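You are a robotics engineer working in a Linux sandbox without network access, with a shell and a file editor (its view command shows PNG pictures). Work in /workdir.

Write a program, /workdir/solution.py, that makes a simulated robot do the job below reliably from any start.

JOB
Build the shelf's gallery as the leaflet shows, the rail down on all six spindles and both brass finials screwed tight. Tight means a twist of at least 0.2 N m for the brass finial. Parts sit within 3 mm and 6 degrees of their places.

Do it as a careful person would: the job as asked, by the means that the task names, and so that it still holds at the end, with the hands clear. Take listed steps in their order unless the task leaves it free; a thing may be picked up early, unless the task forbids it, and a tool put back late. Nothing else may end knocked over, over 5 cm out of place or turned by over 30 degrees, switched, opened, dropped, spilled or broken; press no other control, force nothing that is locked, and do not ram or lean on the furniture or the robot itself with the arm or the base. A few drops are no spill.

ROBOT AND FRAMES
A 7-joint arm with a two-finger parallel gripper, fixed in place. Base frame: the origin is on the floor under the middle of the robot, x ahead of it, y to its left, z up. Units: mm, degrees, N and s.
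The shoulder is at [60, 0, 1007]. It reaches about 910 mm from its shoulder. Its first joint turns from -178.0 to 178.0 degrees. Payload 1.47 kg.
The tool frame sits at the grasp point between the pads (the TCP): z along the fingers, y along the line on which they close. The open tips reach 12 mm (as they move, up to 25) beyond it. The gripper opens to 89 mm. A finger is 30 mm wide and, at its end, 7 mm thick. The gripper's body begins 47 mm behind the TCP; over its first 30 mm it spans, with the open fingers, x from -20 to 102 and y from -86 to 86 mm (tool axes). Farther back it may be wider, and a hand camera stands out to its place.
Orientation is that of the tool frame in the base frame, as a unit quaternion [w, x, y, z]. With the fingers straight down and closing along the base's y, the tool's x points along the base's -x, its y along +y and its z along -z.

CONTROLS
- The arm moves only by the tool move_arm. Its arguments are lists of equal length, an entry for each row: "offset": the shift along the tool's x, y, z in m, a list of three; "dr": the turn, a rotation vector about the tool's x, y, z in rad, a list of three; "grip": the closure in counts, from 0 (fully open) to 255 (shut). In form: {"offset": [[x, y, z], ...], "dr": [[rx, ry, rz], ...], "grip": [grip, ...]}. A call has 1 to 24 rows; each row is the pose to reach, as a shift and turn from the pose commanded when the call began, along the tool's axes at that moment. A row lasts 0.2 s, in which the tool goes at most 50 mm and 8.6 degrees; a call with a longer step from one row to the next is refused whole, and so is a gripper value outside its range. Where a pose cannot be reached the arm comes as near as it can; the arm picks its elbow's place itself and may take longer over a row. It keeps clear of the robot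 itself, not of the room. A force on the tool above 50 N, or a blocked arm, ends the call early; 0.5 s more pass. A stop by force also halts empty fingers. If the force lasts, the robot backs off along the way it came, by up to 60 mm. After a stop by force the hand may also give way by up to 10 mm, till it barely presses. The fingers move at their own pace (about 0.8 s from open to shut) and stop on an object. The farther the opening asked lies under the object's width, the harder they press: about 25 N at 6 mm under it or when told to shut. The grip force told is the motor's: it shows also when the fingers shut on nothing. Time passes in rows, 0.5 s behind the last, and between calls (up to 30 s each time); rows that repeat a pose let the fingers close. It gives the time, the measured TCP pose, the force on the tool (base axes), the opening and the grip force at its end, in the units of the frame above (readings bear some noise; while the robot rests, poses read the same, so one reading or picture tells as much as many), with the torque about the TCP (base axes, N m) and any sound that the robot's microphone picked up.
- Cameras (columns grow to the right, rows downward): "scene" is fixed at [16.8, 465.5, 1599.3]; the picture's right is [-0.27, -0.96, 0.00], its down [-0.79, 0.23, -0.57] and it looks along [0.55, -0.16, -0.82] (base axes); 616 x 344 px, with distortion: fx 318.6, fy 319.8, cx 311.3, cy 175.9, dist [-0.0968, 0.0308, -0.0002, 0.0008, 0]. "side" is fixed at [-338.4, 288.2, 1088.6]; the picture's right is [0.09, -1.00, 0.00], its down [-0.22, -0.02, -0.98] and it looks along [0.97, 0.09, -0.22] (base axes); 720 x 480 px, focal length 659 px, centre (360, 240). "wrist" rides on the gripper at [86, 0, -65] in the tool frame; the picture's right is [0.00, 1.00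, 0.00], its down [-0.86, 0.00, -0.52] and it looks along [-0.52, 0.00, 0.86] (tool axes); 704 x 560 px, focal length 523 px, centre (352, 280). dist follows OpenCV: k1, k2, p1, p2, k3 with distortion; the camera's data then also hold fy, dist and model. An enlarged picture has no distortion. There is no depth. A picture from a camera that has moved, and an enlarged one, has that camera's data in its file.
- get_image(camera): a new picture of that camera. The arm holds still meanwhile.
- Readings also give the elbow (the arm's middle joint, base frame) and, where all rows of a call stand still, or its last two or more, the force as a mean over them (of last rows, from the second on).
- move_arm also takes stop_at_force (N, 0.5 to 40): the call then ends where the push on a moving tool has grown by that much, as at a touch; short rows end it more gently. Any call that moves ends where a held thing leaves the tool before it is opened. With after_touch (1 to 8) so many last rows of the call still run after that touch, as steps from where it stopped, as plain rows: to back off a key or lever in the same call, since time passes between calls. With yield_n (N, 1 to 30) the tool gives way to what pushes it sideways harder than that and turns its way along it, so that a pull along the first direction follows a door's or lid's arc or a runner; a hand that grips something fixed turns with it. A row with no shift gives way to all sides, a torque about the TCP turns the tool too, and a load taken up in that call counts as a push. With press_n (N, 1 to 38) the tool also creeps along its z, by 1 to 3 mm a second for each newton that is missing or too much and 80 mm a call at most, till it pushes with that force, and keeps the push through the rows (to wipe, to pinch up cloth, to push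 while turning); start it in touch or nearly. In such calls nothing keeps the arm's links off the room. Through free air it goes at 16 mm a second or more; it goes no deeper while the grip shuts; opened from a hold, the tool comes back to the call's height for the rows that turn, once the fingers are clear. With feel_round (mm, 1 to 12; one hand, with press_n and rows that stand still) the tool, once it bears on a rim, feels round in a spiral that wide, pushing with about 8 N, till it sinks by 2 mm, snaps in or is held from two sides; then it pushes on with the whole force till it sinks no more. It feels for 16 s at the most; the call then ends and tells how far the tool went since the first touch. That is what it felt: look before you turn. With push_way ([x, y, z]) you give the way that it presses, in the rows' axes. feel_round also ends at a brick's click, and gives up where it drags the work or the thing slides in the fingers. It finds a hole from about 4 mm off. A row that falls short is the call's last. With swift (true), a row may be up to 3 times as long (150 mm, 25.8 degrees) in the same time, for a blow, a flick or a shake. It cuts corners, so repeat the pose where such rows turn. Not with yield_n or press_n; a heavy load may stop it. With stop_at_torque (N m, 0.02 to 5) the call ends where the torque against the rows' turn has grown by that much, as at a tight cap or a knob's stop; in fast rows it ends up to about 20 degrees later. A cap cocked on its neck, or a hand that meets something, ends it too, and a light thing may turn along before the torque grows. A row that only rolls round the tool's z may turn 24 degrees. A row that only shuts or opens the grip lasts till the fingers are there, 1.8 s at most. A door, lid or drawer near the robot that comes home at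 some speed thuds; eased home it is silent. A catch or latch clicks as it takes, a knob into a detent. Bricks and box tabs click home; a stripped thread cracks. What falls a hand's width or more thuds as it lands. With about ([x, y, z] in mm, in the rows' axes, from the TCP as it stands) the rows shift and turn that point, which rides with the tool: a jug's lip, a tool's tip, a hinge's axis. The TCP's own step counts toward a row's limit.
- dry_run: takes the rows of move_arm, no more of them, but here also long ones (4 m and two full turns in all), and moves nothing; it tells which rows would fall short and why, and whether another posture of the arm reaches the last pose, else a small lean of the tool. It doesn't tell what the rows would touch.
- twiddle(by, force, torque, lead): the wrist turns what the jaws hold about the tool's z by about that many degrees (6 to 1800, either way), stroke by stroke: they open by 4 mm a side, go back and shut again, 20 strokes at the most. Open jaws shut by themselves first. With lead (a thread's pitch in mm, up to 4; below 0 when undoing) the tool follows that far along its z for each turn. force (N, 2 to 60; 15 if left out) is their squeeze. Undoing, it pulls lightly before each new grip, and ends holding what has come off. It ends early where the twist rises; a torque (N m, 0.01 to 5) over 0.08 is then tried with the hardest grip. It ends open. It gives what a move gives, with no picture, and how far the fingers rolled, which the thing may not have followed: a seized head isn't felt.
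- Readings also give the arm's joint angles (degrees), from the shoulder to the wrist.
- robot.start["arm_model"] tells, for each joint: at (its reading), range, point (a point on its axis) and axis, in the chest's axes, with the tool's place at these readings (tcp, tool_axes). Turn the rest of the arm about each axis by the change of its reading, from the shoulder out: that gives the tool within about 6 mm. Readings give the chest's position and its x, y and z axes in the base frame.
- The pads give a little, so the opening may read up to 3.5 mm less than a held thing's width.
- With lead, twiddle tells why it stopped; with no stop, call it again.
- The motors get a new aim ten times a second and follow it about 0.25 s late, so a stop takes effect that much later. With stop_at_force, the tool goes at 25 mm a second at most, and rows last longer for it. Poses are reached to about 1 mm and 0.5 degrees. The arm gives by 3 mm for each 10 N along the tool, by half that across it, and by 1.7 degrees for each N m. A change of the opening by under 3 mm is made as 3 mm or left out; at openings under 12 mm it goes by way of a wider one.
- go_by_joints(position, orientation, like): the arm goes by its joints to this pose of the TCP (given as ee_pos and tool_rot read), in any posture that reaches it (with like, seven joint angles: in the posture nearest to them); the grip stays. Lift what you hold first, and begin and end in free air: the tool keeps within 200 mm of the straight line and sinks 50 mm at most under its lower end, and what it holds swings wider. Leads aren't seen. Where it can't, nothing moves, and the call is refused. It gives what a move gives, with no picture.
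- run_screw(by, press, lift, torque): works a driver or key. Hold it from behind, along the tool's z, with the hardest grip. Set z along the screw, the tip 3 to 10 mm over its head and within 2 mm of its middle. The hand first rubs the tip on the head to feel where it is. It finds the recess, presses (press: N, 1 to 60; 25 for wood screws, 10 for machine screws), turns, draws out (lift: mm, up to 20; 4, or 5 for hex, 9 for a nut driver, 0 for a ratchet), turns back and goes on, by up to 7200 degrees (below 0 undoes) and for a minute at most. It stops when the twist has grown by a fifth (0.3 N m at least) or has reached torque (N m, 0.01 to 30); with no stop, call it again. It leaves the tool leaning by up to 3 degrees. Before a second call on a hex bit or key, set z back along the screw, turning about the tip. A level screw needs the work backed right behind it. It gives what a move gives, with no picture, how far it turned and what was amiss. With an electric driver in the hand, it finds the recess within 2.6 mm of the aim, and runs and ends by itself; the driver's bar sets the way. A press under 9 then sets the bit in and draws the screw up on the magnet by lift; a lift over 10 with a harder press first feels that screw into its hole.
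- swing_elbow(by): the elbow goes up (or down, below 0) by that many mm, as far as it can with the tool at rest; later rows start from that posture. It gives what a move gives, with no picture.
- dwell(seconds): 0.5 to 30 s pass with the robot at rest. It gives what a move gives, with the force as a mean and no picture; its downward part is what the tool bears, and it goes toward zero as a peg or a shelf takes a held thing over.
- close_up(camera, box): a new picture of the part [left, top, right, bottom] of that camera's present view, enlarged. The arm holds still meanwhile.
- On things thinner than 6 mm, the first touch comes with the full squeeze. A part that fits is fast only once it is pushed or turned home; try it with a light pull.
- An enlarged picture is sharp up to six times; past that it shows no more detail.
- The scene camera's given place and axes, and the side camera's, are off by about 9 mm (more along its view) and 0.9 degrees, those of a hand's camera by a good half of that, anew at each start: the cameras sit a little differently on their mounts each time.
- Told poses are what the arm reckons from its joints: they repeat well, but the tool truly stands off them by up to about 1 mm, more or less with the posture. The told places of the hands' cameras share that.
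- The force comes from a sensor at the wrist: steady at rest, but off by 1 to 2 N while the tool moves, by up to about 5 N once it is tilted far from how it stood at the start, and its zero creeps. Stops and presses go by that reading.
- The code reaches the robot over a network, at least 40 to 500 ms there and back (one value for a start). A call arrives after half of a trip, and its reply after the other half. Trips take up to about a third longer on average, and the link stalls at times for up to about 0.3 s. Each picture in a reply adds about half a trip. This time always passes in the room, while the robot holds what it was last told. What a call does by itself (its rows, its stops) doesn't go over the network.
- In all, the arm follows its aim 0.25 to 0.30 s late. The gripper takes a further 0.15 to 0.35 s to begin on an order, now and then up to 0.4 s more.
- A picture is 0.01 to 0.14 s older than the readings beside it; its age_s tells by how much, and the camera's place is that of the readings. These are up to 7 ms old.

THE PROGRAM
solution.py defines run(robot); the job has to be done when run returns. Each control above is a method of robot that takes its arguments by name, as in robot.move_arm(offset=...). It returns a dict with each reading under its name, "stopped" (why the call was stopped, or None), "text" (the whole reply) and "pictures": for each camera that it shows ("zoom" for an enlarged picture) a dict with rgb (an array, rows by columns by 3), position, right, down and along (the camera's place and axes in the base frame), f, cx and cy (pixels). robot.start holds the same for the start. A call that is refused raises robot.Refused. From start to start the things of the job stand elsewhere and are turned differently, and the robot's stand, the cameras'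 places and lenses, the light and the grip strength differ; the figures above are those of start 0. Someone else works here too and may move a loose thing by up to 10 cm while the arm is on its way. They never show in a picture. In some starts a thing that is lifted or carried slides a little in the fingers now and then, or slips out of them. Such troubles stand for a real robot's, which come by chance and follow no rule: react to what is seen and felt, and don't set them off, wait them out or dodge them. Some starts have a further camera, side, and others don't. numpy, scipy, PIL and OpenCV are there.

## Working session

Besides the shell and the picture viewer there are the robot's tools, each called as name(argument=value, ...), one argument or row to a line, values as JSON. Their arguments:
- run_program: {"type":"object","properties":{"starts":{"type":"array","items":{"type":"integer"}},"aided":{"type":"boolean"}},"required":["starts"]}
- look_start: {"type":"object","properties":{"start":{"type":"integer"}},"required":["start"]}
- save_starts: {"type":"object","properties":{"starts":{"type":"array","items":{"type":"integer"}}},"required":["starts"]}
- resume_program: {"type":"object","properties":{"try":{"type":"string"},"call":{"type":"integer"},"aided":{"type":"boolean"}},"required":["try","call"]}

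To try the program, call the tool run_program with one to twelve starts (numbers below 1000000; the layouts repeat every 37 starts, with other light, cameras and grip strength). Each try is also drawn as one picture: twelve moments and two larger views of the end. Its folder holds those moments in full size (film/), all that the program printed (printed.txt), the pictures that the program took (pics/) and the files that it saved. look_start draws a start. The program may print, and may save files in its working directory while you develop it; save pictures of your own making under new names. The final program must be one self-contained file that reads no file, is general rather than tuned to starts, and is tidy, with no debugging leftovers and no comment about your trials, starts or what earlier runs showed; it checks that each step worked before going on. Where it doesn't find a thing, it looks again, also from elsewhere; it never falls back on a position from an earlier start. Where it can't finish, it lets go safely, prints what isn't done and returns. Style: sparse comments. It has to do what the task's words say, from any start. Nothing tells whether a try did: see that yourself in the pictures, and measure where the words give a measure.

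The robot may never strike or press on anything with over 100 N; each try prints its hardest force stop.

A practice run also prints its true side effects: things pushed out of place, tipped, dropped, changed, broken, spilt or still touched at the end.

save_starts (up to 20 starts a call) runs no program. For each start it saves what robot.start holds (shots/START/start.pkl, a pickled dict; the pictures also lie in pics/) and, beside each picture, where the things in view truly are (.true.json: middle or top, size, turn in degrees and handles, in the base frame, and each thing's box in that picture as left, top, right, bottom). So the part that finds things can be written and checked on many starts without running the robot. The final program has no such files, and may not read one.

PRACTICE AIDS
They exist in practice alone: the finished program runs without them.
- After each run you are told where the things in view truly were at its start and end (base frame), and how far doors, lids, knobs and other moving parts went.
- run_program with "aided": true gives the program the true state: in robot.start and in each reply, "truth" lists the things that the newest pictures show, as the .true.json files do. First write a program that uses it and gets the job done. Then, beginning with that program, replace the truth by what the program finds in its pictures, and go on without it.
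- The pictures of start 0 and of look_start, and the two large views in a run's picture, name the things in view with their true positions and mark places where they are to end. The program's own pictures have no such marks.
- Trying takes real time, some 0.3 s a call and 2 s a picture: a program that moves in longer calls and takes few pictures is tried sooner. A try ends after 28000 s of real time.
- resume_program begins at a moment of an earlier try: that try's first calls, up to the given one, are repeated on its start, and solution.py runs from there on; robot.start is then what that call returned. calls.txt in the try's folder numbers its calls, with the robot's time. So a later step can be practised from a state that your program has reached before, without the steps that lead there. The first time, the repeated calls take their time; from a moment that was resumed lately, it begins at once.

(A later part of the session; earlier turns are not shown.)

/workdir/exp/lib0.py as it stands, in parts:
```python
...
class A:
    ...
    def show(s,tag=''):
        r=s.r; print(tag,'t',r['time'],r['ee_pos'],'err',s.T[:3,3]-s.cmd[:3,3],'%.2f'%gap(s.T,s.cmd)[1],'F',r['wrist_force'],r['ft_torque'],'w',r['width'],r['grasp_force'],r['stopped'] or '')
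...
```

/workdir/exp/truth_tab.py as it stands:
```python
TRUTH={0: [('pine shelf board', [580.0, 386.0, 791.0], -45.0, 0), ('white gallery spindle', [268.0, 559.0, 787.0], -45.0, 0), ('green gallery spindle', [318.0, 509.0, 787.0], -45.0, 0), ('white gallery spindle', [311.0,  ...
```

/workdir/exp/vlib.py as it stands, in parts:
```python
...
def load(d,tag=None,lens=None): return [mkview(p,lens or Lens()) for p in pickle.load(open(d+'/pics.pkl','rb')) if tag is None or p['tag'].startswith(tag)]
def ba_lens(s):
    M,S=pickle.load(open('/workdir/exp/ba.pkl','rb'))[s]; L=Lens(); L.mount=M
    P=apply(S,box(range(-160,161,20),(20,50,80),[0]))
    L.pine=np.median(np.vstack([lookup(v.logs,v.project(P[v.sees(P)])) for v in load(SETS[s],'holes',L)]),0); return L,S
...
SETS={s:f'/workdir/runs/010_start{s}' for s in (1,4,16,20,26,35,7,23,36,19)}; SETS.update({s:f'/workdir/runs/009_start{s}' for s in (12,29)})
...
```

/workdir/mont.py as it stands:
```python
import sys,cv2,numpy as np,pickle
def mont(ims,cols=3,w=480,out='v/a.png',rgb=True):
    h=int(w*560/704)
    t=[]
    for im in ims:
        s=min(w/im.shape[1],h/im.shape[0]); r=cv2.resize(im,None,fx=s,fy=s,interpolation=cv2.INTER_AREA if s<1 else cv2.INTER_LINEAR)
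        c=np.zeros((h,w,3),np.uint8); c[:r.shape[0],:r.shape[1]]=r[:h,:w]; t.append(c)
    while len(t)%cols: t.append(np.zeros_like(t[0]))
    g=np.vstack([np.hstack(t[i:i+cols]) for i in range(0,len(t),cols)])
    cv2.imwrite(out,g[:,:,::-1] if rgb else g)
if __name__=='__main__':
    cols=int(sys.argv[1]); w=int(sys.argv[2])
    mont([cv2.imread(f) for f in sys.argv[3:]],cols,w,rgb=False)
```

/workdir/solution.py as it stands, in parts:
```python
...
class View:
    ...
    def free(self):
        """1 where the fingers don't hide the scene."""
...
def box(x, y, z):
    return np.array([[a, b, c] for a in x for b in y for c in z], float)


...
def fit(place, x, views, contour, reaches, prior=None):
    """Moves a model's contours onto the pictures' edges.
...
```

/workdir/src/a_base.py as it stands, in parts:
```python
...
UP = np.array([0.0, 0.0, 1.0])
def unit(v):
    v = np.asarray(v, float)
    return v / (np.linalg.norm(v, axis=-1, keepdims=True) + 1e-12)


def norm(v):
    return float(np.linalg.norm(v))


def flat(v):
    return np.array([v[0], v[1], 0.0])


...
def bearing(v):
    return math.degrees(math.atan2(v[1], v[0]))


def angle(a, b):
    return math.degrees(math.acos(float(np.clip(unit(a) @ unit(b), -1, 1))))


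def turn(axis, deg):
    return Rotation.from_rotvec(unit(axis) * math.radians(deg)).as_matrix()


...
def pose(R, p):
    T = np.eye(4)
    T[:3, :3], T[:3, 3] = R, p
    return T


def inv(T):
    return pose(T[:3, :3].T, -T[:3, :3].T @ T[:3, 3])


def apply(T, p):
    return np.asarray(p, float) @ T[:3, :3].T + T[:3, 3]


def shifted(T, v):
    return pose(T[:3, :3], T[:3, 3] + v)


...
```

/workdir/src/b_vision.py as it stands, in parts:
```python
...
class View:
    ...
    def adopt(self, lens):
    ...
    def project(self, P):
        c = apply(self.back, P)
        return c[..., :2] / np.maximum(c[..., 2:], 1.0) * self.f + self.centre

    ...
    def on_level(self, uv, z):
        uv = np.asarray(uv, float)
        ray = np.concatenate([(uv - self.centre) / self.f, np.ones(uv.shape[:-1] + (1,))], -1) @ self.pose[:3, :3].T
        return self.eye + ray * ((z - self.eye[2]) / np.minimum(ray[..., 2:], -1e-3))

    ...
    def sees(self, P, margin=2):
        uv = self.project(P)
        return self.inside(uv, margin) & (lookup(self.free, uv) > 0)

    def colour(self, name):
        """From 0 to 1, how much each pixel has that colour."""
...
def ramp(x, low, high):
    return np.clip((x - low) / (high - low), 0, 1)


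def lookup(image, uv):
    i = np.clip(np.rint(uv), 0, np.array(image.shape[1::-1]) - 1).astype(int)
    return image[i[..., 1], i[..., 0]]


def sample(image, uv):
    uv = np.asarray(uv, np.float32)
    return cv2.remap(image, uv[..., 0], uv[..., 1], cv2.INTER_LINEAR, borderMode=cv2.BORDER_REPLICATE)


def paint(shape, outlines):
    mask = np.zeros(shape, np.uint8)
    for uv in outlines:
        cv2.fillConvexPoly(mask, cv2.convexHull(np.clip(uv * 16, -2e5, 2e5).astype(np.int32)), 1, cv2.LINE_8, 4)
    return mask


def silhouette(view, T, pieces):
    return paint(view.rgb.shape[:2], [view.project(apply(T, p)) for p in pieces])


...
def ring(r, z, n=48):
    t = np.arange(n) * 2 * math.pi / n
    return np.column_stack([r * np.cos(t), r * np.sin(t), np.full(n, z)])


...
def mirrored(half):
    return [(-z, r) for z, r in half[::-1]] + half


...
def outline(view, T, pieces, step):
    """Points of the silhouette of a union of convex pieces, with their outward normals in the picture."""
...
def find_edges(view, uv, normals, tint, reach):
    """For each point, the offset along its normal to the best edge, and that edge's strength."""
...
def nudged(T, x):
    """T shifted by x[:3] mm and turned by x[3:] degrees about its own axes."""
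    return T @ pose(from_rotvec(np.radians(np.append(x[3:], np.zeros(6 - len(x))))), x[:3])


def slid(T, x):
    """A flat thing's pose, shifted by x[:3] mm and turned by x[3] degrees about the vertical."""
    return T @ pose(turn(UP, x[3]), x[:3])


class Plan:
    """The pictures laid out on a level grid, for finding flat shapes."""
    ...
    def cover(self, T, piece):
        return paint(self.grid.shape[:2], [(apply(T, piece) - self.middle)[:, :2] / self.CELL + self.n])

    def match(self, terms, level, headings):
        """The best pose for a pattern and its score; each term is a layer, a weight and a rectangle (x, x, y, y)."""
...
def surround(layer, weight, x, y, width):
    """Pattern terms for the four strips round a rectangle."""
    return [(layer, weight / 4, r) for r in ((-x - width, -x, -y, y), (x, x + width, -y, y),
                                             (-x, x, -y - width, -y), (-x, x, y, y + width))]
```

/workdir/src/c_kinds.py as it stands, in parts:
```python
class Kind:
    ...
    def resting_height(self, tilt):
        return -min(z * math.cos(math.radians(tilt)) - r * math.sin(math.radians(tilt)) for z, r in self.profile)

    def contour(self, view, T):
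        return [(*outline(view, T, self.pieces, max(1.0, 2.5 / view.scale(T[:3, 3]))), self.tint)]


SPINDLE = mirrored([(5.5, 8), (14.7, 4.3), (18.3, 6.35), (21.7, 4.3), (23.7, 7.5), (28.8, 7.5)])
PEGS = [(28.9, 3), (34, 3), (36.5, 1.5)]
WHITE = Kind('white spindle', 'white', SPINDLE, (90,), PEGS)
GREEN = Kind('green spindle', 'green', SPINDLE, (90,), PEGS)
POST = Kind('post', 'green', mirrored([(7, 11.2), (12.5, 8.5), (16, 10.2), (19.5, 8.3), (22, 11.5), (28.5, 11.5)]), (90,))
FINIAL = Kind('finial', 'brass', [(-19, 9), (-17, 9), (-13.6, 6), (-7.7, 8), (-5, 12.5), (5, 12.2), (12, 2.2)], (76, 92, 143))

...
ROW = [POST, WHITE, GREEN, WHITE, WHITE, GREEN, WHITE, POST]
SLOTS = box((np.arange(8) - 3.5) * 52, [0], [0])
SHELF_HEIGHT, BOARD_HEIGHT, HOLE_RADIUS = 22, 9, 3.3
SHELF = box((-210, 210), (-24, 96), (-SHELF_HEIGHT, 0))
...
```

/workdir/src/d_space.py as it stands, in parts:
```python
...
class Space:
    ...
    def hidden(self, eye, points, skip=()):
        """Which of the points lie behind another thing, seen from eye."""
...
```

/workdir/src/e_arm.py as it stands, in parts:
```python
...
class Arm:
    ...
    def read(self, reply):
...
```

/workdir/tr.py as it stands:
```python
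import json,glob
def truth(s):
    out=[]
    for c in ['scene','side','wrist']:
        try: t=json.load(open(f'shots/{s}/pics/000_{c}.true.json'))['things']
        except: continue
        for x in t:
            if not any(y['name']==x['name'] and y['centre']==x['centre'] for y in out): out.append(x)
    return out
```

```bash
cd /workdir; python3 - <<'E'
s=open('src/c_kinds.py').read()
s=s.replace("mirrored([(5.5, 8), (14.7, 4.3), (18.3, 6.35), (21.7, 4.3), (23.7, 7.5), (28.8, 7.5)])","mirrored([(5.1, 7.95), (14.9, 4.75), (18.3, 6.6), (21.7, 4.3), (23.65, 7.5), (28.5, 7.5)])")
s=s.replace("PEGS = [(28.9, 3)","PEGS = [(28.6, 3)")
s=s.replace("mirrored([(7, 11.2), (12.5, 8.5), (16, 10.2), (19.5, 8.3), (22, 11.5), (28.5, 11.5)])","mirrored([(5.4, 11.5), (9.55, 8.6), (13.5, 10.55), (17.5, 8.55), (20.55, 12), (28.5, 12)])")
s=s.replace("[(-19, 9), (-17, 9), (-13.6, 6), (-7.7, 8), (-5, 12.5), (5, 12.2), (12, 2.2)]","[(-18.65, 9), (-16.7, 9), (-13.7, 5.9), (-8.4, 7.8), (-4.85, 12.4), (4.7, 12.3), (12.35, 1.9)]")
s+='''# The leaflet's frame lies on the table, in the middle of its front edge; the sheet leans back.
LEAFLET = box((-210, 210), (0, 193), (0, 3))
SHEET = box((-210, 210), (0, 3), (0, 300)) @ turn([1, 0, 0], -28).T
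'''
open('src/c_kinds.py','w').write(s)
E
cat > src/f_find.py <<'E'


class Part:
    def __init__(self, kind, T):
        self.kind, self.pose = kind, T

    @property
    def centre(self):
        return self.pose[:3, 3]

    @property
    def axis(self):
        return self.pose[:3, 2]


def hole_contour(view, T, centres, radius):
    points, normals = [np.zeros((0, 3))], [np.zeros((0, 2))]
    for centre in centres:
        rim = ring(radius, 0, 16) + centre
        if view.sees(apply(T, rim), 6).all():
            points.append(rim)
            normals.append(unit(view.project(apply(T, rim + ring(0.1, 0, 16))) - view.project(apply(T, rim))))
    return np.vstack(points), np.vstack(normals), 'dark'


def visible(view, T, contour, space=None, skip=()):
    """The contour without what the fingers or other things hide."""
    out = []
    for points, normals, tint in contour:
        world = apply(T, points)
        keep = view.sees(world, 4)
        if space and keep.any():
            keep[keep] = ~space.hidden(view.eye, world[keep], skip)
        out.append((points[keep], normals[keep], tint))
    return out


def fit_block(views, T0, corners, tint, reaches, spreads=(6, 6, 1.5, 3), space=None, skip=()):
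    """Fits a box that lies flat."""
    return fit(lambda x: slid(T0, x), spreads, views,
               lambda view, T: visible(view, T, [(*outline(view, T, [corners], 5), tint)], space, skip), reaches)


def fit_part(views, part, reaches, spreads=(5, 5, 5, 12, 12), space=None):
    T, share = fit(lambda x: nudged(part.pose, x), spreads, views,
                   lambda view, T: visible(view, T, part.kind.contour(view, T), space, [part]), reaches)
    return Part(part.kind, T), share


def find_row(views, level, seated, railed):
    """Roughly where the shelf's row is, from its holes and rods and from what already stands on it."""
    plan = Plan(views, level)
    if railed:
        return plan.match(rail_pattern(plan, level + 66), level, range(0, 180, 1))

    def widened(image_of, z):
        def image(view):
            scale = view.scale(view.on_level(view.centre, level))
            return cv2.dilate(image_of(view, scale), np.ones((int(12 * scale) | 1,) * 2, np.uint8))
        return plan.layer(image, level + z)

    holes = widened(lambda view, scale: ramp(view.spots(scale), 0.4, 0.7), 0)
    layers = {tint: widened(lambda view, _: view.colour(tint), 40) for tint in ('brass', 'green', 'white')}
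    terms = []
    for k, (x, _, _) in enumerate(SLOTS):
        layer = layers[ROW[k].tint] if k in seated else layers['brass'] if ROW[k] is POST else holes
        terms.append((layer, 1 / 8, (x - 3, x + 3, -3, 3)))
        terms += [(layer, -1 / 16, (x + d - 3, x + d + 3, -3, 3)) for d in (-26, 26)]
    terms.append((layers['white'], -0.5 * (not seated), (-150, 150, -8, 8)))
    return plan.match(terms, level, np.arange(0, 360 if seated else 180, 1.5))


def hole_centres(view, row):
    """The slots whose holes show in a picture, with the holes' middles."""
    scale = view.scale(row[:3, 3])
    spots = view.spots(scale) * view.free
    _, _, stats, centres = cv2.connectedComponentsWithStats((spots > 0.4).astype(np.uint8))
    area, longest = stats[:, 4] / scale ** 2, stats[:, 2:4].max(1) / scale
    centres = centres[(area > 12) & (area < 70) & (longest < 12)]
    out = []
    for slot in SLOTS[1:-1]:
        P = apply(row, slot)
        off = np.linalg.norm(view.on_level(centres, P[2]) - P, axis=1)
        if len(off) and off.min() < 20:
            middle = centres[off.argmin()]
            rim = view.project(P + ring(HOLE_RADIUS, 0, 24)) - view.project(P)
            normals = unit(np.roll(rim, -1, 0) - np.roll(rim, 1, 0))[:, ::-1] * [-1, 1]
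            for _ in range(2):
                offset, _ = find_edges(view, middle + rim, normals, 'dark', 2)
                middle = middle + np.linalg.lstsq(normals, offset, rcond=None)[0]
            if view.sees(view.on_level(middle + 1.5 * rim, P[2]), 2).all():
                out.append((slot, middle))
    return out


def calibrate(views, row):
    """The camera's mount and the row's pose, from the holes seen from several sides, and the fit's error in pixels."""
    sightings = [(view, slot, uv) for view in views for slot, uv in hole_centres(view, row)]
    if len(sightings) < 14:
        return np.eye(4), row, math.inf

    def misses(x):
        mount, T = nudged(np.eye(4), x[:6]), slid(row, x[6:])
        seen = [(view, apply(inv(view.told @ mount) @ T, slot), uv) for view, slot, uv in sightings]
        return np.concatenate([c[:2] / c[2] * view.f + view.centre - uv for view, c, uv in seen] + [x[:3] / 30])

    result = least_squares(misses, np.zeros(10), loss='soft_l1', f_scale=0.5)
    return nudged(np.eye(4), result.x[:6]), slid(row, result.x[6:]), np.percentile(np.abs(result.fun), 85)


def rail_pattern(plan, level, ignore=0):
    white = plan.layer(lambda view: view.colour('white'), level) * (1 - ignore)
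    return [(white, 1, (-197, 197, -6, 6))] + [(white, -0.4, (-200, 200, y, y + 10)) for y in (-27, 17)] \
        + [(white, -0.05, (x, x + 15, -6, 6)) for x in (-218, 203)]


def templates(view, kind, R, P, scale, size):
    """A part's silhouette and the band round it, drawn at scale pixels per millimetre."""
    shrink = scale / view.scale(P)
    shapes = [(view.project(apply(pose(R, P), p)) - view.project(P)) * shrink + size for p in kind.rough]
    inside = paint((2 * size + 1,) * 2, shapes)
    band = cv2.dilate(inside, np.ones((7, 7), np.uint8)) - cv2.dilate(inside, np.ones((3, 3), np.uint8))
    return inside.astype(np.float32), band.astype(np.float32)


def guesses(tint):
    """The ways in which a part of that colour may rest: kind, turn and height of its middle above the support."""
    for kind in (WHITE, GREEN, POST, FINIAL):
        if kind.tint == tint:
            yield kind, np.eye(3), -kind.foot + (10 if kind in (WHITE, GREEN) else 0)
            for tilt in kind.tilts:
                for deg in range(0, 180, 15) if kind.reversible else range(0, 360, 30):
                    yield kind, turn(UP, deg) @ turn([0, 1, 0], tilt), kind.resting_height(tilt)


def best_guess(views, unknown, tint, around, reach, table):
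    """The part of that colour near a point that explains most of the pictures, and how well it does."""
    scale, size = 0.7, 32
    half = size + int((reach + 30) * scale)
    span = np.arange(-reach, reach + 1, 1.5)
    grid = box(span, span, (0, BOARD_HEIGHT, SHELF_HEIGHT)).reshape(len(span), -1, 3) + [around[0], around[1], table]
    patches = []
    for view in views:
        if view.inside(view.project(around), -20 * view.scale(around)):
            shrink = scale / view.scale(around)
            M = np.column_stack([np.eye(2) * shrink, half - view.project(around) * shrink])
            own = view.colour(tint)
            other = np.max([view.colour(t) for t in ('green', 'white', 'brass') if t != tint], 0)
            layers = np.dstack([2 * own - 1 + other * (1 - own), own, np.ones_like(own)]) * unknown[view][..., None]
            patches.append((view, M, cv2.split(cv2.warpAffine(layers, M, (2 * half + 1,) * 2))))
    best = (None, 0, 0)
    for kind, R, height in guesses(tint):
        score = seen = whole = 0
        for view, M, (evidence, own, known) in patches:
            inside, band = templates(view, kind, R, np.array([around[0], around[1], table + 5 + height]), scale, size)
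            uv = view.project(grid + height * UP) @ M[:, :2].T + M[:, 2] - size
            gain, spill, area = (cv2.matchTemplate(a, b, cv2.TM_CCORR) for a, b in ((evidence, inside), (own, band), (known, inside)))
            score = score + sample(gain - 0.8 * spill * area / band.sum(), uv)
            seen, whole = seen + sample(area, uv), max(whole, inside.sum())
        if patches:
            i = np.unravel_index(np.argmax(score), grid.shape[:2])
            if score[i] > best[1]:
                best = (Part(kind, pose(R, grid[i] + height * UP)), score[i], score[i] / max(seen[i], whole))
    return best[0], best[2]


def find_parts(views, known, table, on_table):
    """The loose turned parts in the pictures; known lists the pose and pieces of what isn't one."""
    unknown = {view: view.free.astype(np.float32) for view in views}

    def explain(T, pieces, margin):
        for view in views:
            unknown[view] *= 1 - cv2.dilate(silhouette(view, T, pieces), np.ones((int(2 * margin * view.scale(T[:3, 3])) | 1,) * 2, np.uint8))

    for T, pieces in known:
        explain(T, pieces, 3)
    parts = []
    for tint in ('green', 'brass', 'white'):
        seeds = []
        for view in views:
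            scale = view.scale(view.on_level(view.centre, table + 35))
            own = cv2.resize(view.colour(tint) * unknown[view], None, fx=0.5 / scale, fy=0.5 / scale, interpolation=cv2.INTER_AREA)
            blob = cv2.GaussianBlur(own, (0, 0), 2.2) - cv2.GaussianBlur(own, (0, 0), 8)
            for v, u in np.argwhere((blob > 0.25) & (blob == cv2.dilate(blob, np.ones((7, 7), np.uint8)))):
                seeds.append((blob[v, u], view, (np.array([u, v]) + 0.5) * 2 * scale - 0.5))
        failed = []
        for _, view, uv in sorted(seeds, key=lambda seed: -seed[0]):
            around = view.on_level(uv, table + (15 if tint == 'brass' else 35))
            while lookup(unknown[view], uv) and on_table(around) and not any(norm(around - P) < 15 for P in failed):
                part, quality = best_guess(views, unknown, tint, around, 40, table)
                if quality > 0.15:
                    part, quality = best_guess(views, unknown, tint, part.centre, 10, table)
                if quality > 0.3:
                    part, share = fit_part(views, part, (4, 2, 1.2))
                if quality > 0.3 and share > 0.4 and on_table(part.centre):
                    part.q=(quality,share)
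                    parts.append(part)
                    explain(part.pose, part.kind.rough, 2)
                else:
                    failed.append(around)
    return parts
E
cat > /tmp/t.py <<'E'
exec(open('exp/vlib.py').read())
BA=pickle.load(open('exp/ba.pkl','rb'))
for s,d in SETS.items():
    V=load(d,'survey'); M,S=BA[s]; o=[]
    for k in (1,2,len(V)-3):
        t0=time.time(); T,sc=find_row([V[k]],762,set(),False); D=inv(S)@T; o.append('%.2f (%.0f %.0f %.0f)'%(sc,*D[:2,3],(bearing(D[:3,0])+90)%180-90))
    H=load(d,'holes'); t1=time.time()
    m,row,err=calibrate(H,T); D=inv(M)@m
    L,_=ba_lens(s); L.mount=m
    for v in H: v.adopt(L)
    sh=[fit_block(H,row@pose(turn(UP,a),[0,0,0]),SHELF,'pine',(2,1))[1] for a in (0,180)]
    print(s,o,'t %.1f'%(t1-t0),D[:3,3],'err %.2f z %.1f'%(err,row[2,3]),np.array(sh),round(bearing((inv(S)@row)[:3,0])))
E
python3 /tmp/t.py
```

```text
1 ['0.71 (1 1 -1)', '0.66 (-2 -1 -2)', '0.99 (2 2 1)'] t 0.4 [-0.08  0.29  0.09] err 0.22 z 761.4 [0.12 0.99] -180
4 ['0.96 (9 7 -0)', '0.62 (4 8 -2)', '0.85 (3 2 -2)'] t 0.4 [ 0.03  0.25 -0.02] err 0.32 z 762.2 [0.09 0.97] 180
16 ['0.77 (0 4 -1)', '0.81 (-6 1 0)', '0.75 (-2 9 -1)'] t 0.4 [0.25 0.27 0.07] err 0.31 z 761.7 [0.1  0.97] 180
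20 ['0.87 (-1 -7 1)', '0.85 (-4 -7 2)', '0.97 (-2 -5 -1)'] t 0.4 [-0.56  0.13  0.23] err 0.41 z 762.2 [0.09 0.98] -180
26 ['0.97 (-4 1 0)', '0.82 (-4 -5 -1)', '0.77 (-1 -5 2)'] t 0.4 [0.1  0.16 0.13] err 0.41 z 761.6 [0.13 0.99] 180
35 ['0.96 (3 6 -0)', '0.88 (-1 3 -0)', '0.75 (-51 1 -0)'] t 0.4 [-0.05  0.04  0.02] err 0.17 z 761.6 [0.03 0.78] -180
7 ['0.95 (-5 6 1)', '0.75 (-6 2 1)', '0.99 (-4 8 1)'] t 0.4 [0.09 0.42 0.04] err 0.24 z 761.8 [0.97 0.09] 0
23 ['0.87 (-1 1 -1)', '0.88 (1 2 0)', '0.75 (2 2 0)'] t 0.4 [-0.05  0.21  0.03] err 0.14 z 761.7 [0.08 0.98] 180
36 ['0.87 (4 -7 -0)', '0.88 (6 -3 -0)', '0.75 (4 -2 -0)'] t 0.4 [-0.15  0.19  0.07] err 0.33 z 762.0 [0.07 0.99] 180
19 ['0.82 (3 5 -0)', '0.87 (-3 4 -0)', '0.75 (1 -1 -0)'] t 0.4 [0.08 0.17 0.07] err 0.56 z 762.0 [0.07 0.95] 180
12 ['0.71 (4 5 1)', '0.99 (0 6 -0)', '0.99 (0 6 -0)'] t 0.4 [0.02 0.17 0.04] err 0.48 z 762.1 [0.09 0.93] 180
29 ['0.67 (121 -166 -6)', '0.99 (4 3 0)', '0.99 (4 3 0)'] t 0.4 [-0.3   0.35  0.01] err 0.33 z 761.2 [0.06 0.99] -180
```

```bash
cd /workdir; python3 - <<'E'
s=open('src/f_find.py').read()
s=s.replace("def find_parts(views, known, table, on_table):","def find_parts(views, known, table):").replace(" and on_table(around)","").replace(" and on_table(part.centre)","")
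s=s.replace('''def rail_pattern(plan, level, ignore=0):
    white = plan.layer(lambda view: view.colour('white'), level) * (1 - ignore)
    return [(white, 1, (-197, 197, -6, 6))] + [(white, -0.4, (-200, 200, y, y + 10)) for y in (-27, 17)] \\
        + [(white, -0.05, (x, x + 15, -6, 6)) for x in (-218, 203)]
''','''def rail_pattern(plan, level):
    white = plan.layer(lambda view: view.colour('white'), level)
    return [(white, 1, (-197, 197, -6, 6))] + [(white, -0.5, (-200, 200, y, y + 10)) for y in (-28, 18)] \\
        + [(white, -0.05, (x, x + 15, -6, 6)) for x in (-218, 203)]


def rail_contour(view, T):
    return [(*outline(view, T, [RAIL], 3), 'white')]


def fit_rail(views, T0, rolls, space=None):
    """The best fit of the rail, begun from several rolls about its length."""
    def fitted(start, reaches):
        return fit(lambda x: nudged(start, x), (8, 8, 8, 25, 3, 3), views,
                   lambda view, T: visible(view, T, rail_contour(view, T), space, ['rail']), reaches)
    best = max((fitted(nudged(T0, [0, 0, 0, roll]), (7, 4, 2, 1.2)) for roll in rolls), key=lambda r: r[1])
    return fitted(best[0], (2, 1, 0.7))


def find_leaflet(plan, table, shelf):
    def paper(view):
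        size = int(14 * view.scale(view.on_level(view.centre, table))) | 1
        return cv2.morphologyEx(view.colour('white'), cv2.MORPH_CLOSE, np.ones((size, size), np.uint8))
    white = plan.layer(paper, table)
    terms = [(white, 0.6, (-205, 205, 3, 25)), (white, 0.4, (-205, 205, 25, 100)), (white, -1, (-210, 210, -25, -3)),
             (white, -0.1, (-240, -213, -10, 25)), (white, -0.1, (213, 240, -10, 25))]
    T, score = plan.match(terms, table, bearing(shelf[:3, 3]) - 90 + np.arange(-70, 71, 1.5))
    return T if score > 0.6 else None


def find_boards(plan, table, taken):
    """The poses of the two spindle boards and of the rail's board, None where one doesn't show."""
    level = table + BOARD_HEIGHT
    grey = plan.layer(lambda view: view.colour('grey') + view.colour('white') + 0.5 * (view.colour('green') + view.colour('brass')), level)
    brown = plan.layer(lambda view: view.colour('brown'), level)
    boards = []
    for corners in (SPINDLE_BOARD, SPINDLE_BOARD, RAIL_BOARD):
        x, y, _ = corners.max(0)
        inner = np.where(taken, np.float32(0.4), grey)
        T, score = plan.match([(inner, 1, (-x, x, -y, y))] + surround(np.maximum(brown, taken * np.float32(0.7)), 1, x, y, 10), level, range(0, 180, 2))
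        T, share = fit_block(plan.views, T, corners, 'grey', (5, 2.5, 1.5), (6, 6, 1, 3))
        boards.append(T if score > 1.3 else None)
        plan.q=getattr(plan,'q',[])+[(score,share)]
        taken = taken | plan.cover(T, corners)
    return boards
''')
open('src/f_find.py','w').write(s)
E
cat > /tmp/t.py <<'E'
exec(open('exp/vlib.py').read())
for s,d in list(SETS.items())[:10]:
    L,S=ba_lens(s); V=load(d,'survey',L); t=truth(s); table=S[2,3]-22; t0=time.time()
    plan=Plan(V,table); lf=find_leaflet(plan,table,S)
    R,sc=plan.match(rail_pattern(plan,table+16),table+16,range(0,180,1)); t1=time.time()
    R,sh=fit_rail(V,R,(0,45,90,135)); t2=time.time()
    x=[x for x in t if x['name']=='gallery rail'][0]
    print(s,'leaf',None if lf is None else (apply(lf,[0,96,0])[:2],round(bearing(lf[:3,0]))),'rail %.2f %.2f'%(sc,sh),R[:3,3]-x['centre'],'tilt %.0f'%angle(R[:3,2],UP),x['tilt'])
    taken=plan.cover(S,SHELF)|plan.cover(R,RAIL*[1,1.2,1])|(plan.cover(lf,LEAFLET*[1.3,2,1]) if lf is not None else 0)
    B=find_boards(plan,table,taken); t3=time.time()
    tb=[x for x in t if 'board' in x['name'] and 'pine' not in x['name']]
    print('   boards',np.array(plan.q).ravel(),[None if b is None else round(min(norm(flat(b[:3,3]-x['centre'])) for x in tb),1) for b in B])
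    known=[(R,[RAIL])]+[(shifted(S,apply(S,SLOTS[k])-S[:3,3]),ROD.rough) for k in (0,7)]+([(lf,[SHEET,LEAFLET])] if lf is not None else [])
    P=find_parts(V,known,table); t4=time.time()
    o=[]
    for p in P:
        c=apply(p.pose,[0,0,-3.15 if p.kind is FINIAL else 0]); x=min(t,key=lambda x:norm(c-x['centre'])); e=norm(c-x['centre']); tl=angle(p.axis,UP); tl=min(tl,180-tl) if p.kind.reversible else tl
        o.append('%s%s %.1f/%.0f(%.2f %.2f)'%(p.kind.name[0],'' if p.kind.name.split()[0] in x['name'] else '!!',e,tl-x['tilt'],*p.q))
    print('   ',len(P),' '.join(o),'times',np.diff([t0,t1,t2,t3,t4]))
E
python3 /tmp/t.py
```

```text
1 leaf (array([705.47, 559.99]), -34) rail 0.96 0.87 [-2.16 -0.7   1.03] tilt 6 0
   boards [1.72 0.69 1.65 0.72 1.44 0.09] [417.4, 396.7, 14.3]
    13 p 1.6/0(0.78 0.73) g 1.8/1(0.57 0.67) g 1.1/0(0.52 0.78) p 1.2/0(0.84 0.85) f 1.7/2(0.44 0.69) f 1.5/-4(0.44 0.67) f!! 386.4/100(0.40 0.68) w 1.2/1(0.53 0.86) w 1.5/0(0.65 0.85) w 1.2/0(0.68 0.87) w 1.0/1(0.60 0.83) w!! 319.6/85(0.52 0.41) w!! 380.1/-83(0.41 0.42) times [1.39 0.18 1.87 6.91]
4 leaf (array([784.11, 467.43]), -62) rail 0.86 0.99 [-0.44 -1.28 -0.09] tilt 28 26
   boards [1.76 0.77 1.7  0.59 1.63 0.67] [1.9, 362.6, 1.4]
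    11 g 2.4/1(0.64 0.79) p 1.5/1(0.87 0.79) g 10.6/1(0.66 0.81) p 1.7/1(0.81 0.76) f 1.6/-1(0.58 0.77) f 0.9/-1(0.51 0.67) w 2.1/0(0.60 0.84) w 2.1/0(0.39 0.81) w 2.4/0(0.51 0.90) w 2.0/0(0.51 0.88) w 476.7/7(0.55 0.42) times [ 1.22  0.2   1.65 11.72]
16 leaf (array([664.84, 491.29]), -49) rail 0.99 0.96 [ 0.31 -0.28  0.87] tilt 2 0
   boards [1.79 0.77 1.55 0.71 1.5  0.73] [329.8, 394.4, 1.1]
    11 g 1.1/0(0.54 0.76) g 1.1/0(0.47 0.76) p 1.2/0(0.66 0.81) p 1.0/0(0.80 0.75) f 0.8/3(0.33 0.55) f!! 443.3/75(0.74 0.77) w 1.2/0(0.59 0.85) w 1.0/0(0.60 0.86) w 0.6/0(0.58 0.84) w 1.1/0(0.60 0.85) w!! 299.7/83(0.52 0.48) times [ 1.22  0.14  1.62 10.67]
20 leaf (array([613.  , 648.99]), -56) rail 0.97 0.93 [-1.01 -1.57  0.74] tilt 3 3
   boards [1.79 0.83 1.77 0.7  1.62 0.52] [345.6, 1.1, 1.8]
    13 p 1.4/1(0.79 0.73) g 1.9/0(0.51 0.67) g 2.7/0(0.46 0.80) p 1.9/0(0.67 0.79) f 1.4/0(0.32 0.67) f!! 467.7/73(0.78 0.57) f!! 503.6/83(0.67 0.43) w 1.5/1(0.75 0.83) w 2.5/0(0.76 0.84) w 2.1/0(0.80 0.89) w 1.6/0(0.72 0.79) w 415.3/84(0.43 0.45) w!! 244.7/86(0.37 0.40) times [ 1.26  0.17  1.72 11.33]
26 leaf (array([708.83, 495.1 ]), -62) rail 0.99 0.96 [-0.15 -2.49 -2.6 ] tilt 5 4
   boards [1.84 0.71 1.84 0.74 1.56 0.27] [290.8, 2.3, 1.1]
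    12 p 1.8/1(0.77 0.79) g 2.2/0(0.63 0.69) g 2.5/1(0.61 0.76) p 1.3/1(0.89 0.76) f 2.6/1(0.50 0.79) f 1.9/-3(0.32 0.73) f!! 406.2/78(0.44 0.44) w 2.6/0(0.67 0.88) w 2.6/0(0.74 0.88) w 2.5/0(0.62 0.84) w 2.2/0(0.74 0.86) w 423.5/14(0.62 0.54) times [1.23 0.12 1.76 7.09]
35 leaf (array([720.45, 541.55]), -47) rail 0.94 0.93 [-0.15  1.47  1.54] tilt 0 0
   boards [1.8  0.74 1.73 0.72 1.39 0.03] [0.6, 329.0, 200.0]
    12 g 1.7/0(0.52 0.78) g 1.2/0(0.52 0.79) p 0.9/0(0.67 0.74) p 1.3/1(0.80 0.83) f 0.9/1(0.43 0.86) f 1.1/1(0.36 0.67) f!! 373.6/72(0.34 0.47) w 1.5/1(0.58 0.80) w 1.1/1(0.67 0.85) w 1.0/0(0.69 0.79) w 442.7/14(0.67 0.55) w 1.2/0(0.64 0.72) times [1.25 0.14 1.77 8.75]
7 leaf (array([590.33, 536.83]), -44) rail 0.97 0.94 [-1.66  0.38 -2.05] tilt 3 0
   boards [1.83 0.65 1.71 0.72 1.52 0.5 ] [1.7, 333.2, 1.9]
    12 g 2.0/0(0.63 0.70) g 2.3/1(0.62 0.79) p 2.5/1(0.88 0.82) p 1.6/0(0.85 0.75) f 1.4/-136(0.46 0.52) f 1.4/-1(0.48 0.83) f 328.1/-52(0.64 0.51) w 2.5/1(0.69 0.85) w 2.1/0(0.61 0.88) w 1.5/1(0.61 0.82) w 2.1/0(0.46 0.79) w!! 405.4/-64(0.47 0.46) times [ 1.18  0.12  1.78 10.72]
23 leaf (array([677.89, 608.49]), -44) rail 0.96 0.98 [-0.24 -0.27  0.33] tilt 150 30
   boards [1.77 0.76 1.71 0.78 1.44 0.65] [0.4, 341.0, 1.3]
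    15 g 0.9/0(0.64 0.63) g 0.9/0(0.64 0.74) p 1.2/0(0.83 0.81) p 2.3/-2(0.74 0.69) p!! 315.7/9(0.64 0.42) f 0.9/1(0.48 0.68) w 0.9/0(0.57 0.78) w 0.8/0(0.62 0.84) w 0.7/0(0.62 0.82) w!! 261.1/5(0.45 0.51) w 0.9/0(0.57 0.80) w!! 261.3/59(0.69 0.43) w!! 308.1/60(0.33 0.58) w 471.4/82(0.51 0.44) w!! 217.8/56(0.39 0.41) times [1.15 0.15 1.61 9.32]
36 leaf (array([679.06, 606.77]), -45) rail 0.95 0.96 [ 0.77 -1.36  1.71] tilt 1 180
   boards [1.77 0.72 1.75 0.76 1.81 0.76] [1.7, 342.3, 1.4]
    13 g 2.3/0(0.66 0.75) g 2.0/0(0.66 0.78) p 1.2/0(0.85 0.76) p 2.0/0(0.81 0.74) p 228.1/82(0.67 0.40) f 1.5/-1(0.48 0.90) f 1.6/1(0.53 0.89) f!! 423.1/72(0.41 0.64) w 2.0/0(0.69 0.83) w 2.3/0(0.67 0.86) w 2.0/0(0.59 0.86) w 1.3/0(0.64 0.88) w!! 257.8/2(0.50 0.47) times [1.13 0.13 1.51 9.83]
19 leaf (array([621.38, 550.2 ]), -60) rail 0.97 0.86 [-1.58  1.38  0.59] tilt 4 0
   boards [1.69 0.68 1.68 0.71 1.65 0.5 ] [2.1, 394.7, 2.0]
    12 g 1.1/1(0.71 0.65) g 3.5/0(0.65 0.66) p 2.4/1(0.86 0.60) p 3.2/0(0.82 0.67) f 2.2/0(0.56 0.59) f 2.7/-1(0.43 0.53) f!! 477.1/142(0.49 0.93) f!! 430.5/102(0.37 0.79) w 1.1/1(0.66 0.74) w 2.6/1(0.66 0.76) w 1.9/0(0.69 0.64) w 2.1/0(0.64 0.72) times [ 1.19  0.17  1.76 16.35]
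```

```bash
cd /workdir; cat > /tmp/t.py <<'E'
exec(open('exp/vlib.py').read())
ims=[]
for s in (1,35,36,23):
    L,S=ba_lens(s); V=load(SETS[s],'survey',L); table=S[2,3]-22
    plan=Plan(V,table)
    im=np.dstack([plan.layer(lambda v:v.colour(c),table+9) for c in ('brown','white','grey')])
    ims.append((im*255).astype(np.uint8)[60:-20,60:-20])
for s in (23,20,16):
    L,S=ba_lens(s); V=load(SETS[s],'survey',L)
    for x in truth(s):
        if 'finial' in x['name']:
            row=[]
            for v in V:
                c=np.array(x['centre'])
                if v.inside(v.project(c),0):
                    M=np.array([[3,0,0],[0,3,0.]]); M[:,2]=75-3*v.project(c)
                    row.append(np.vstack([cv2.warpAffine(v.rgb,M,(150,150)),cv2.warpAffine((np.dstack([v.colour('brass'),v.colour('green'),v.colour('white')])*255*v.free[...,None]).astype(np.uint8),M,(150,150))]))
            ims.append(np.hstack(row))
mont(ims,4,450)
E
python3 /tmp/t.py
```

```text
(no output)
```

View /workdir/v/a.png

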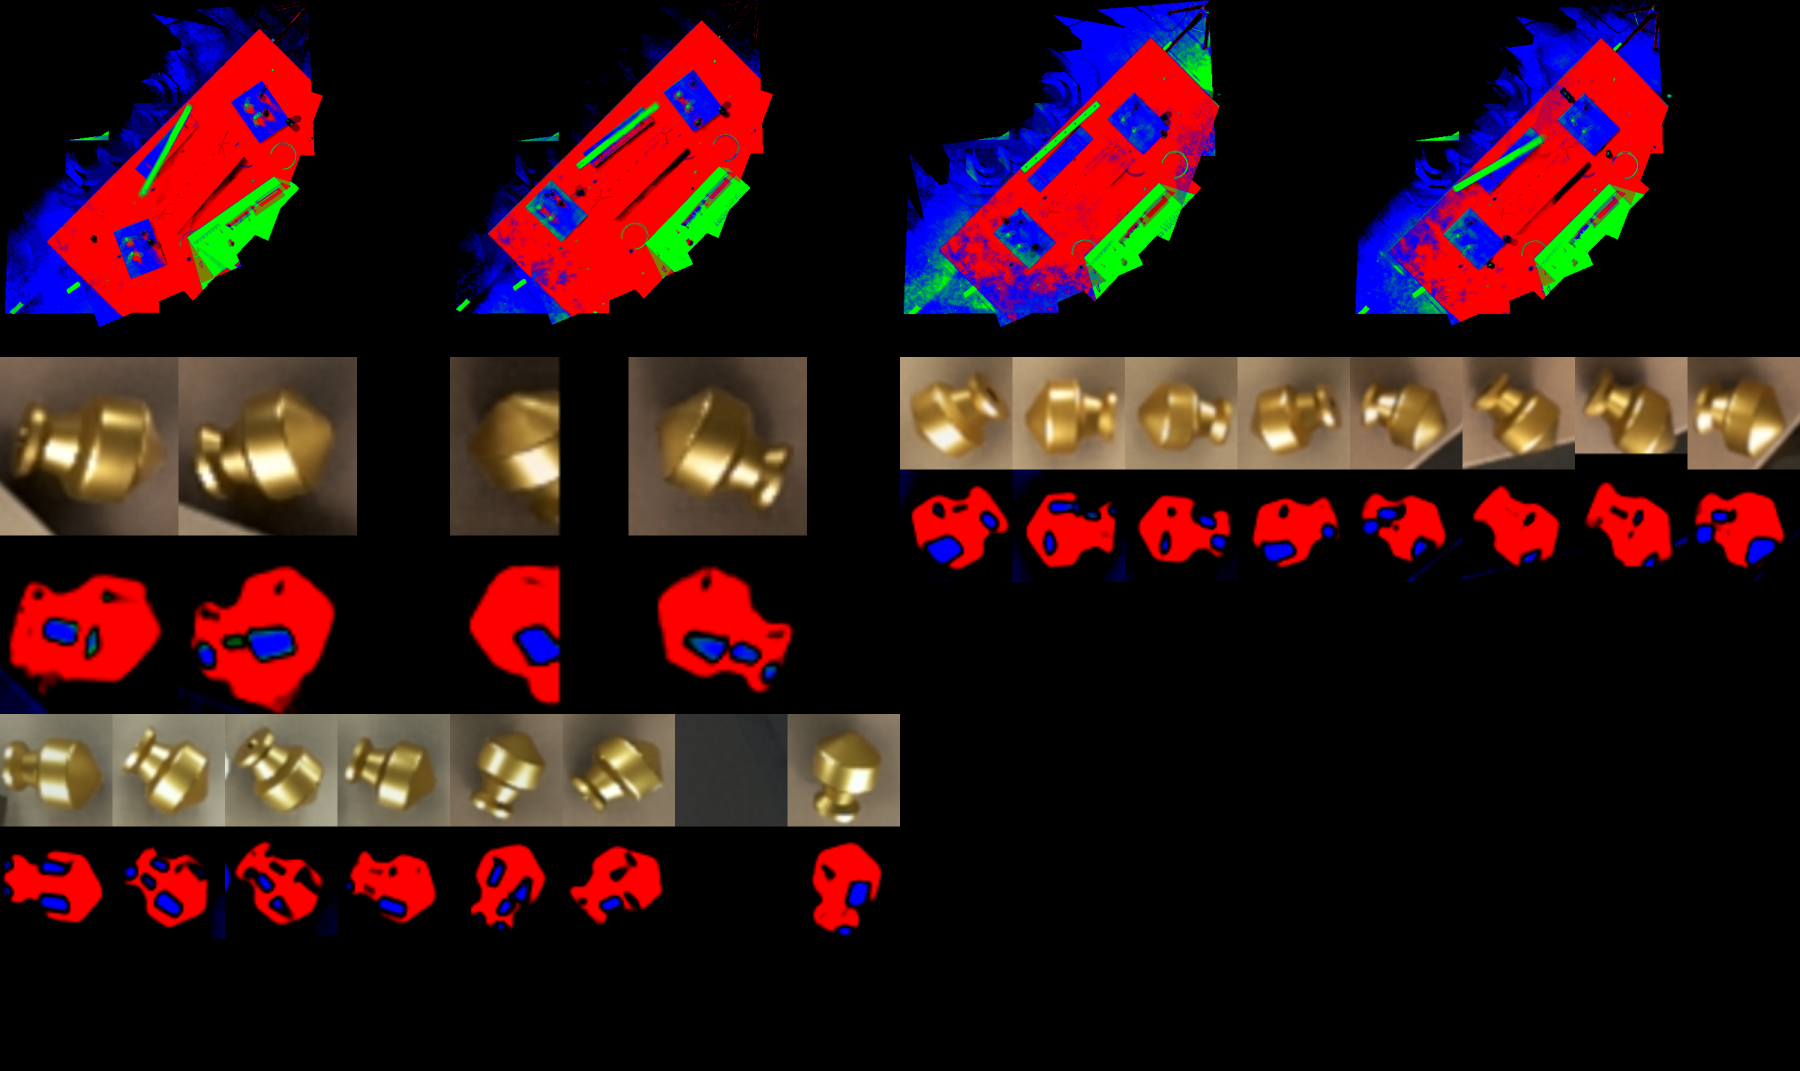

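```bash
cd /workdir; cat > /tmp/t.py <<'E'
exec(open('exp/vlib.py').read())
rng=np.random.default_rng(0); B=[];Tb=[]
for s,d in list(SETS.items())[:10]:
    L,S=ba_lens(s); V=load(d,'survey',L); t=truth(s)
    b=[x for x in t if x['name']=='rail board'][0]; T=pose(turn(UP,b['yaw']),b['centre'])
    for v in V:
        for out,P in ((B,apply(T,rng.uniform([-145,-30,1],[145,30,1],(300,3)))),(Tb,apply(T,rng.uniform([-170,40,-8],[170,55,-8],(150,3)))),(Tb,apply(T,rng.uniform([155,-30,-8],[175,30,-8],(150,3))))):
            P=P[v.sees(P)]
            if len(P): l=lookup(cv2.blur(v.logs,(3,3)),v.project(P))-L.pine; out.append(l)
im=np.full((700,1400,3),255,np.uint8)
for X,cl in ((np.vstack(B),(255,0,255)),(np.vstack(Tb),(110,60,30))):
    for r,g,b in X[rng.permutation(len(X))[:5000]]:
        cv2.circle(im,(int(400+2000*(r-g)),int(250-300*g)),1,cl,-1); cv2.circle(im,(int(1000+2000*(r-g)),int(450-1500*(b-g))),1,cl,-1)
for t in np.arange(-1.4,.8,.1): cv2.putText(im,'%.1f'%t,(0,int(250-300*t)+4),0,.4,(0,0,0)); cv2.putText(im,'%.2f'%(t/2),(int(400+1000*t)-15,690),0,.4,(0,0,0))
cv2.imwrite('v/a.png',im[:,:,::-1])
E
python3 /tmp/t.py
```

```text
(no output)
```

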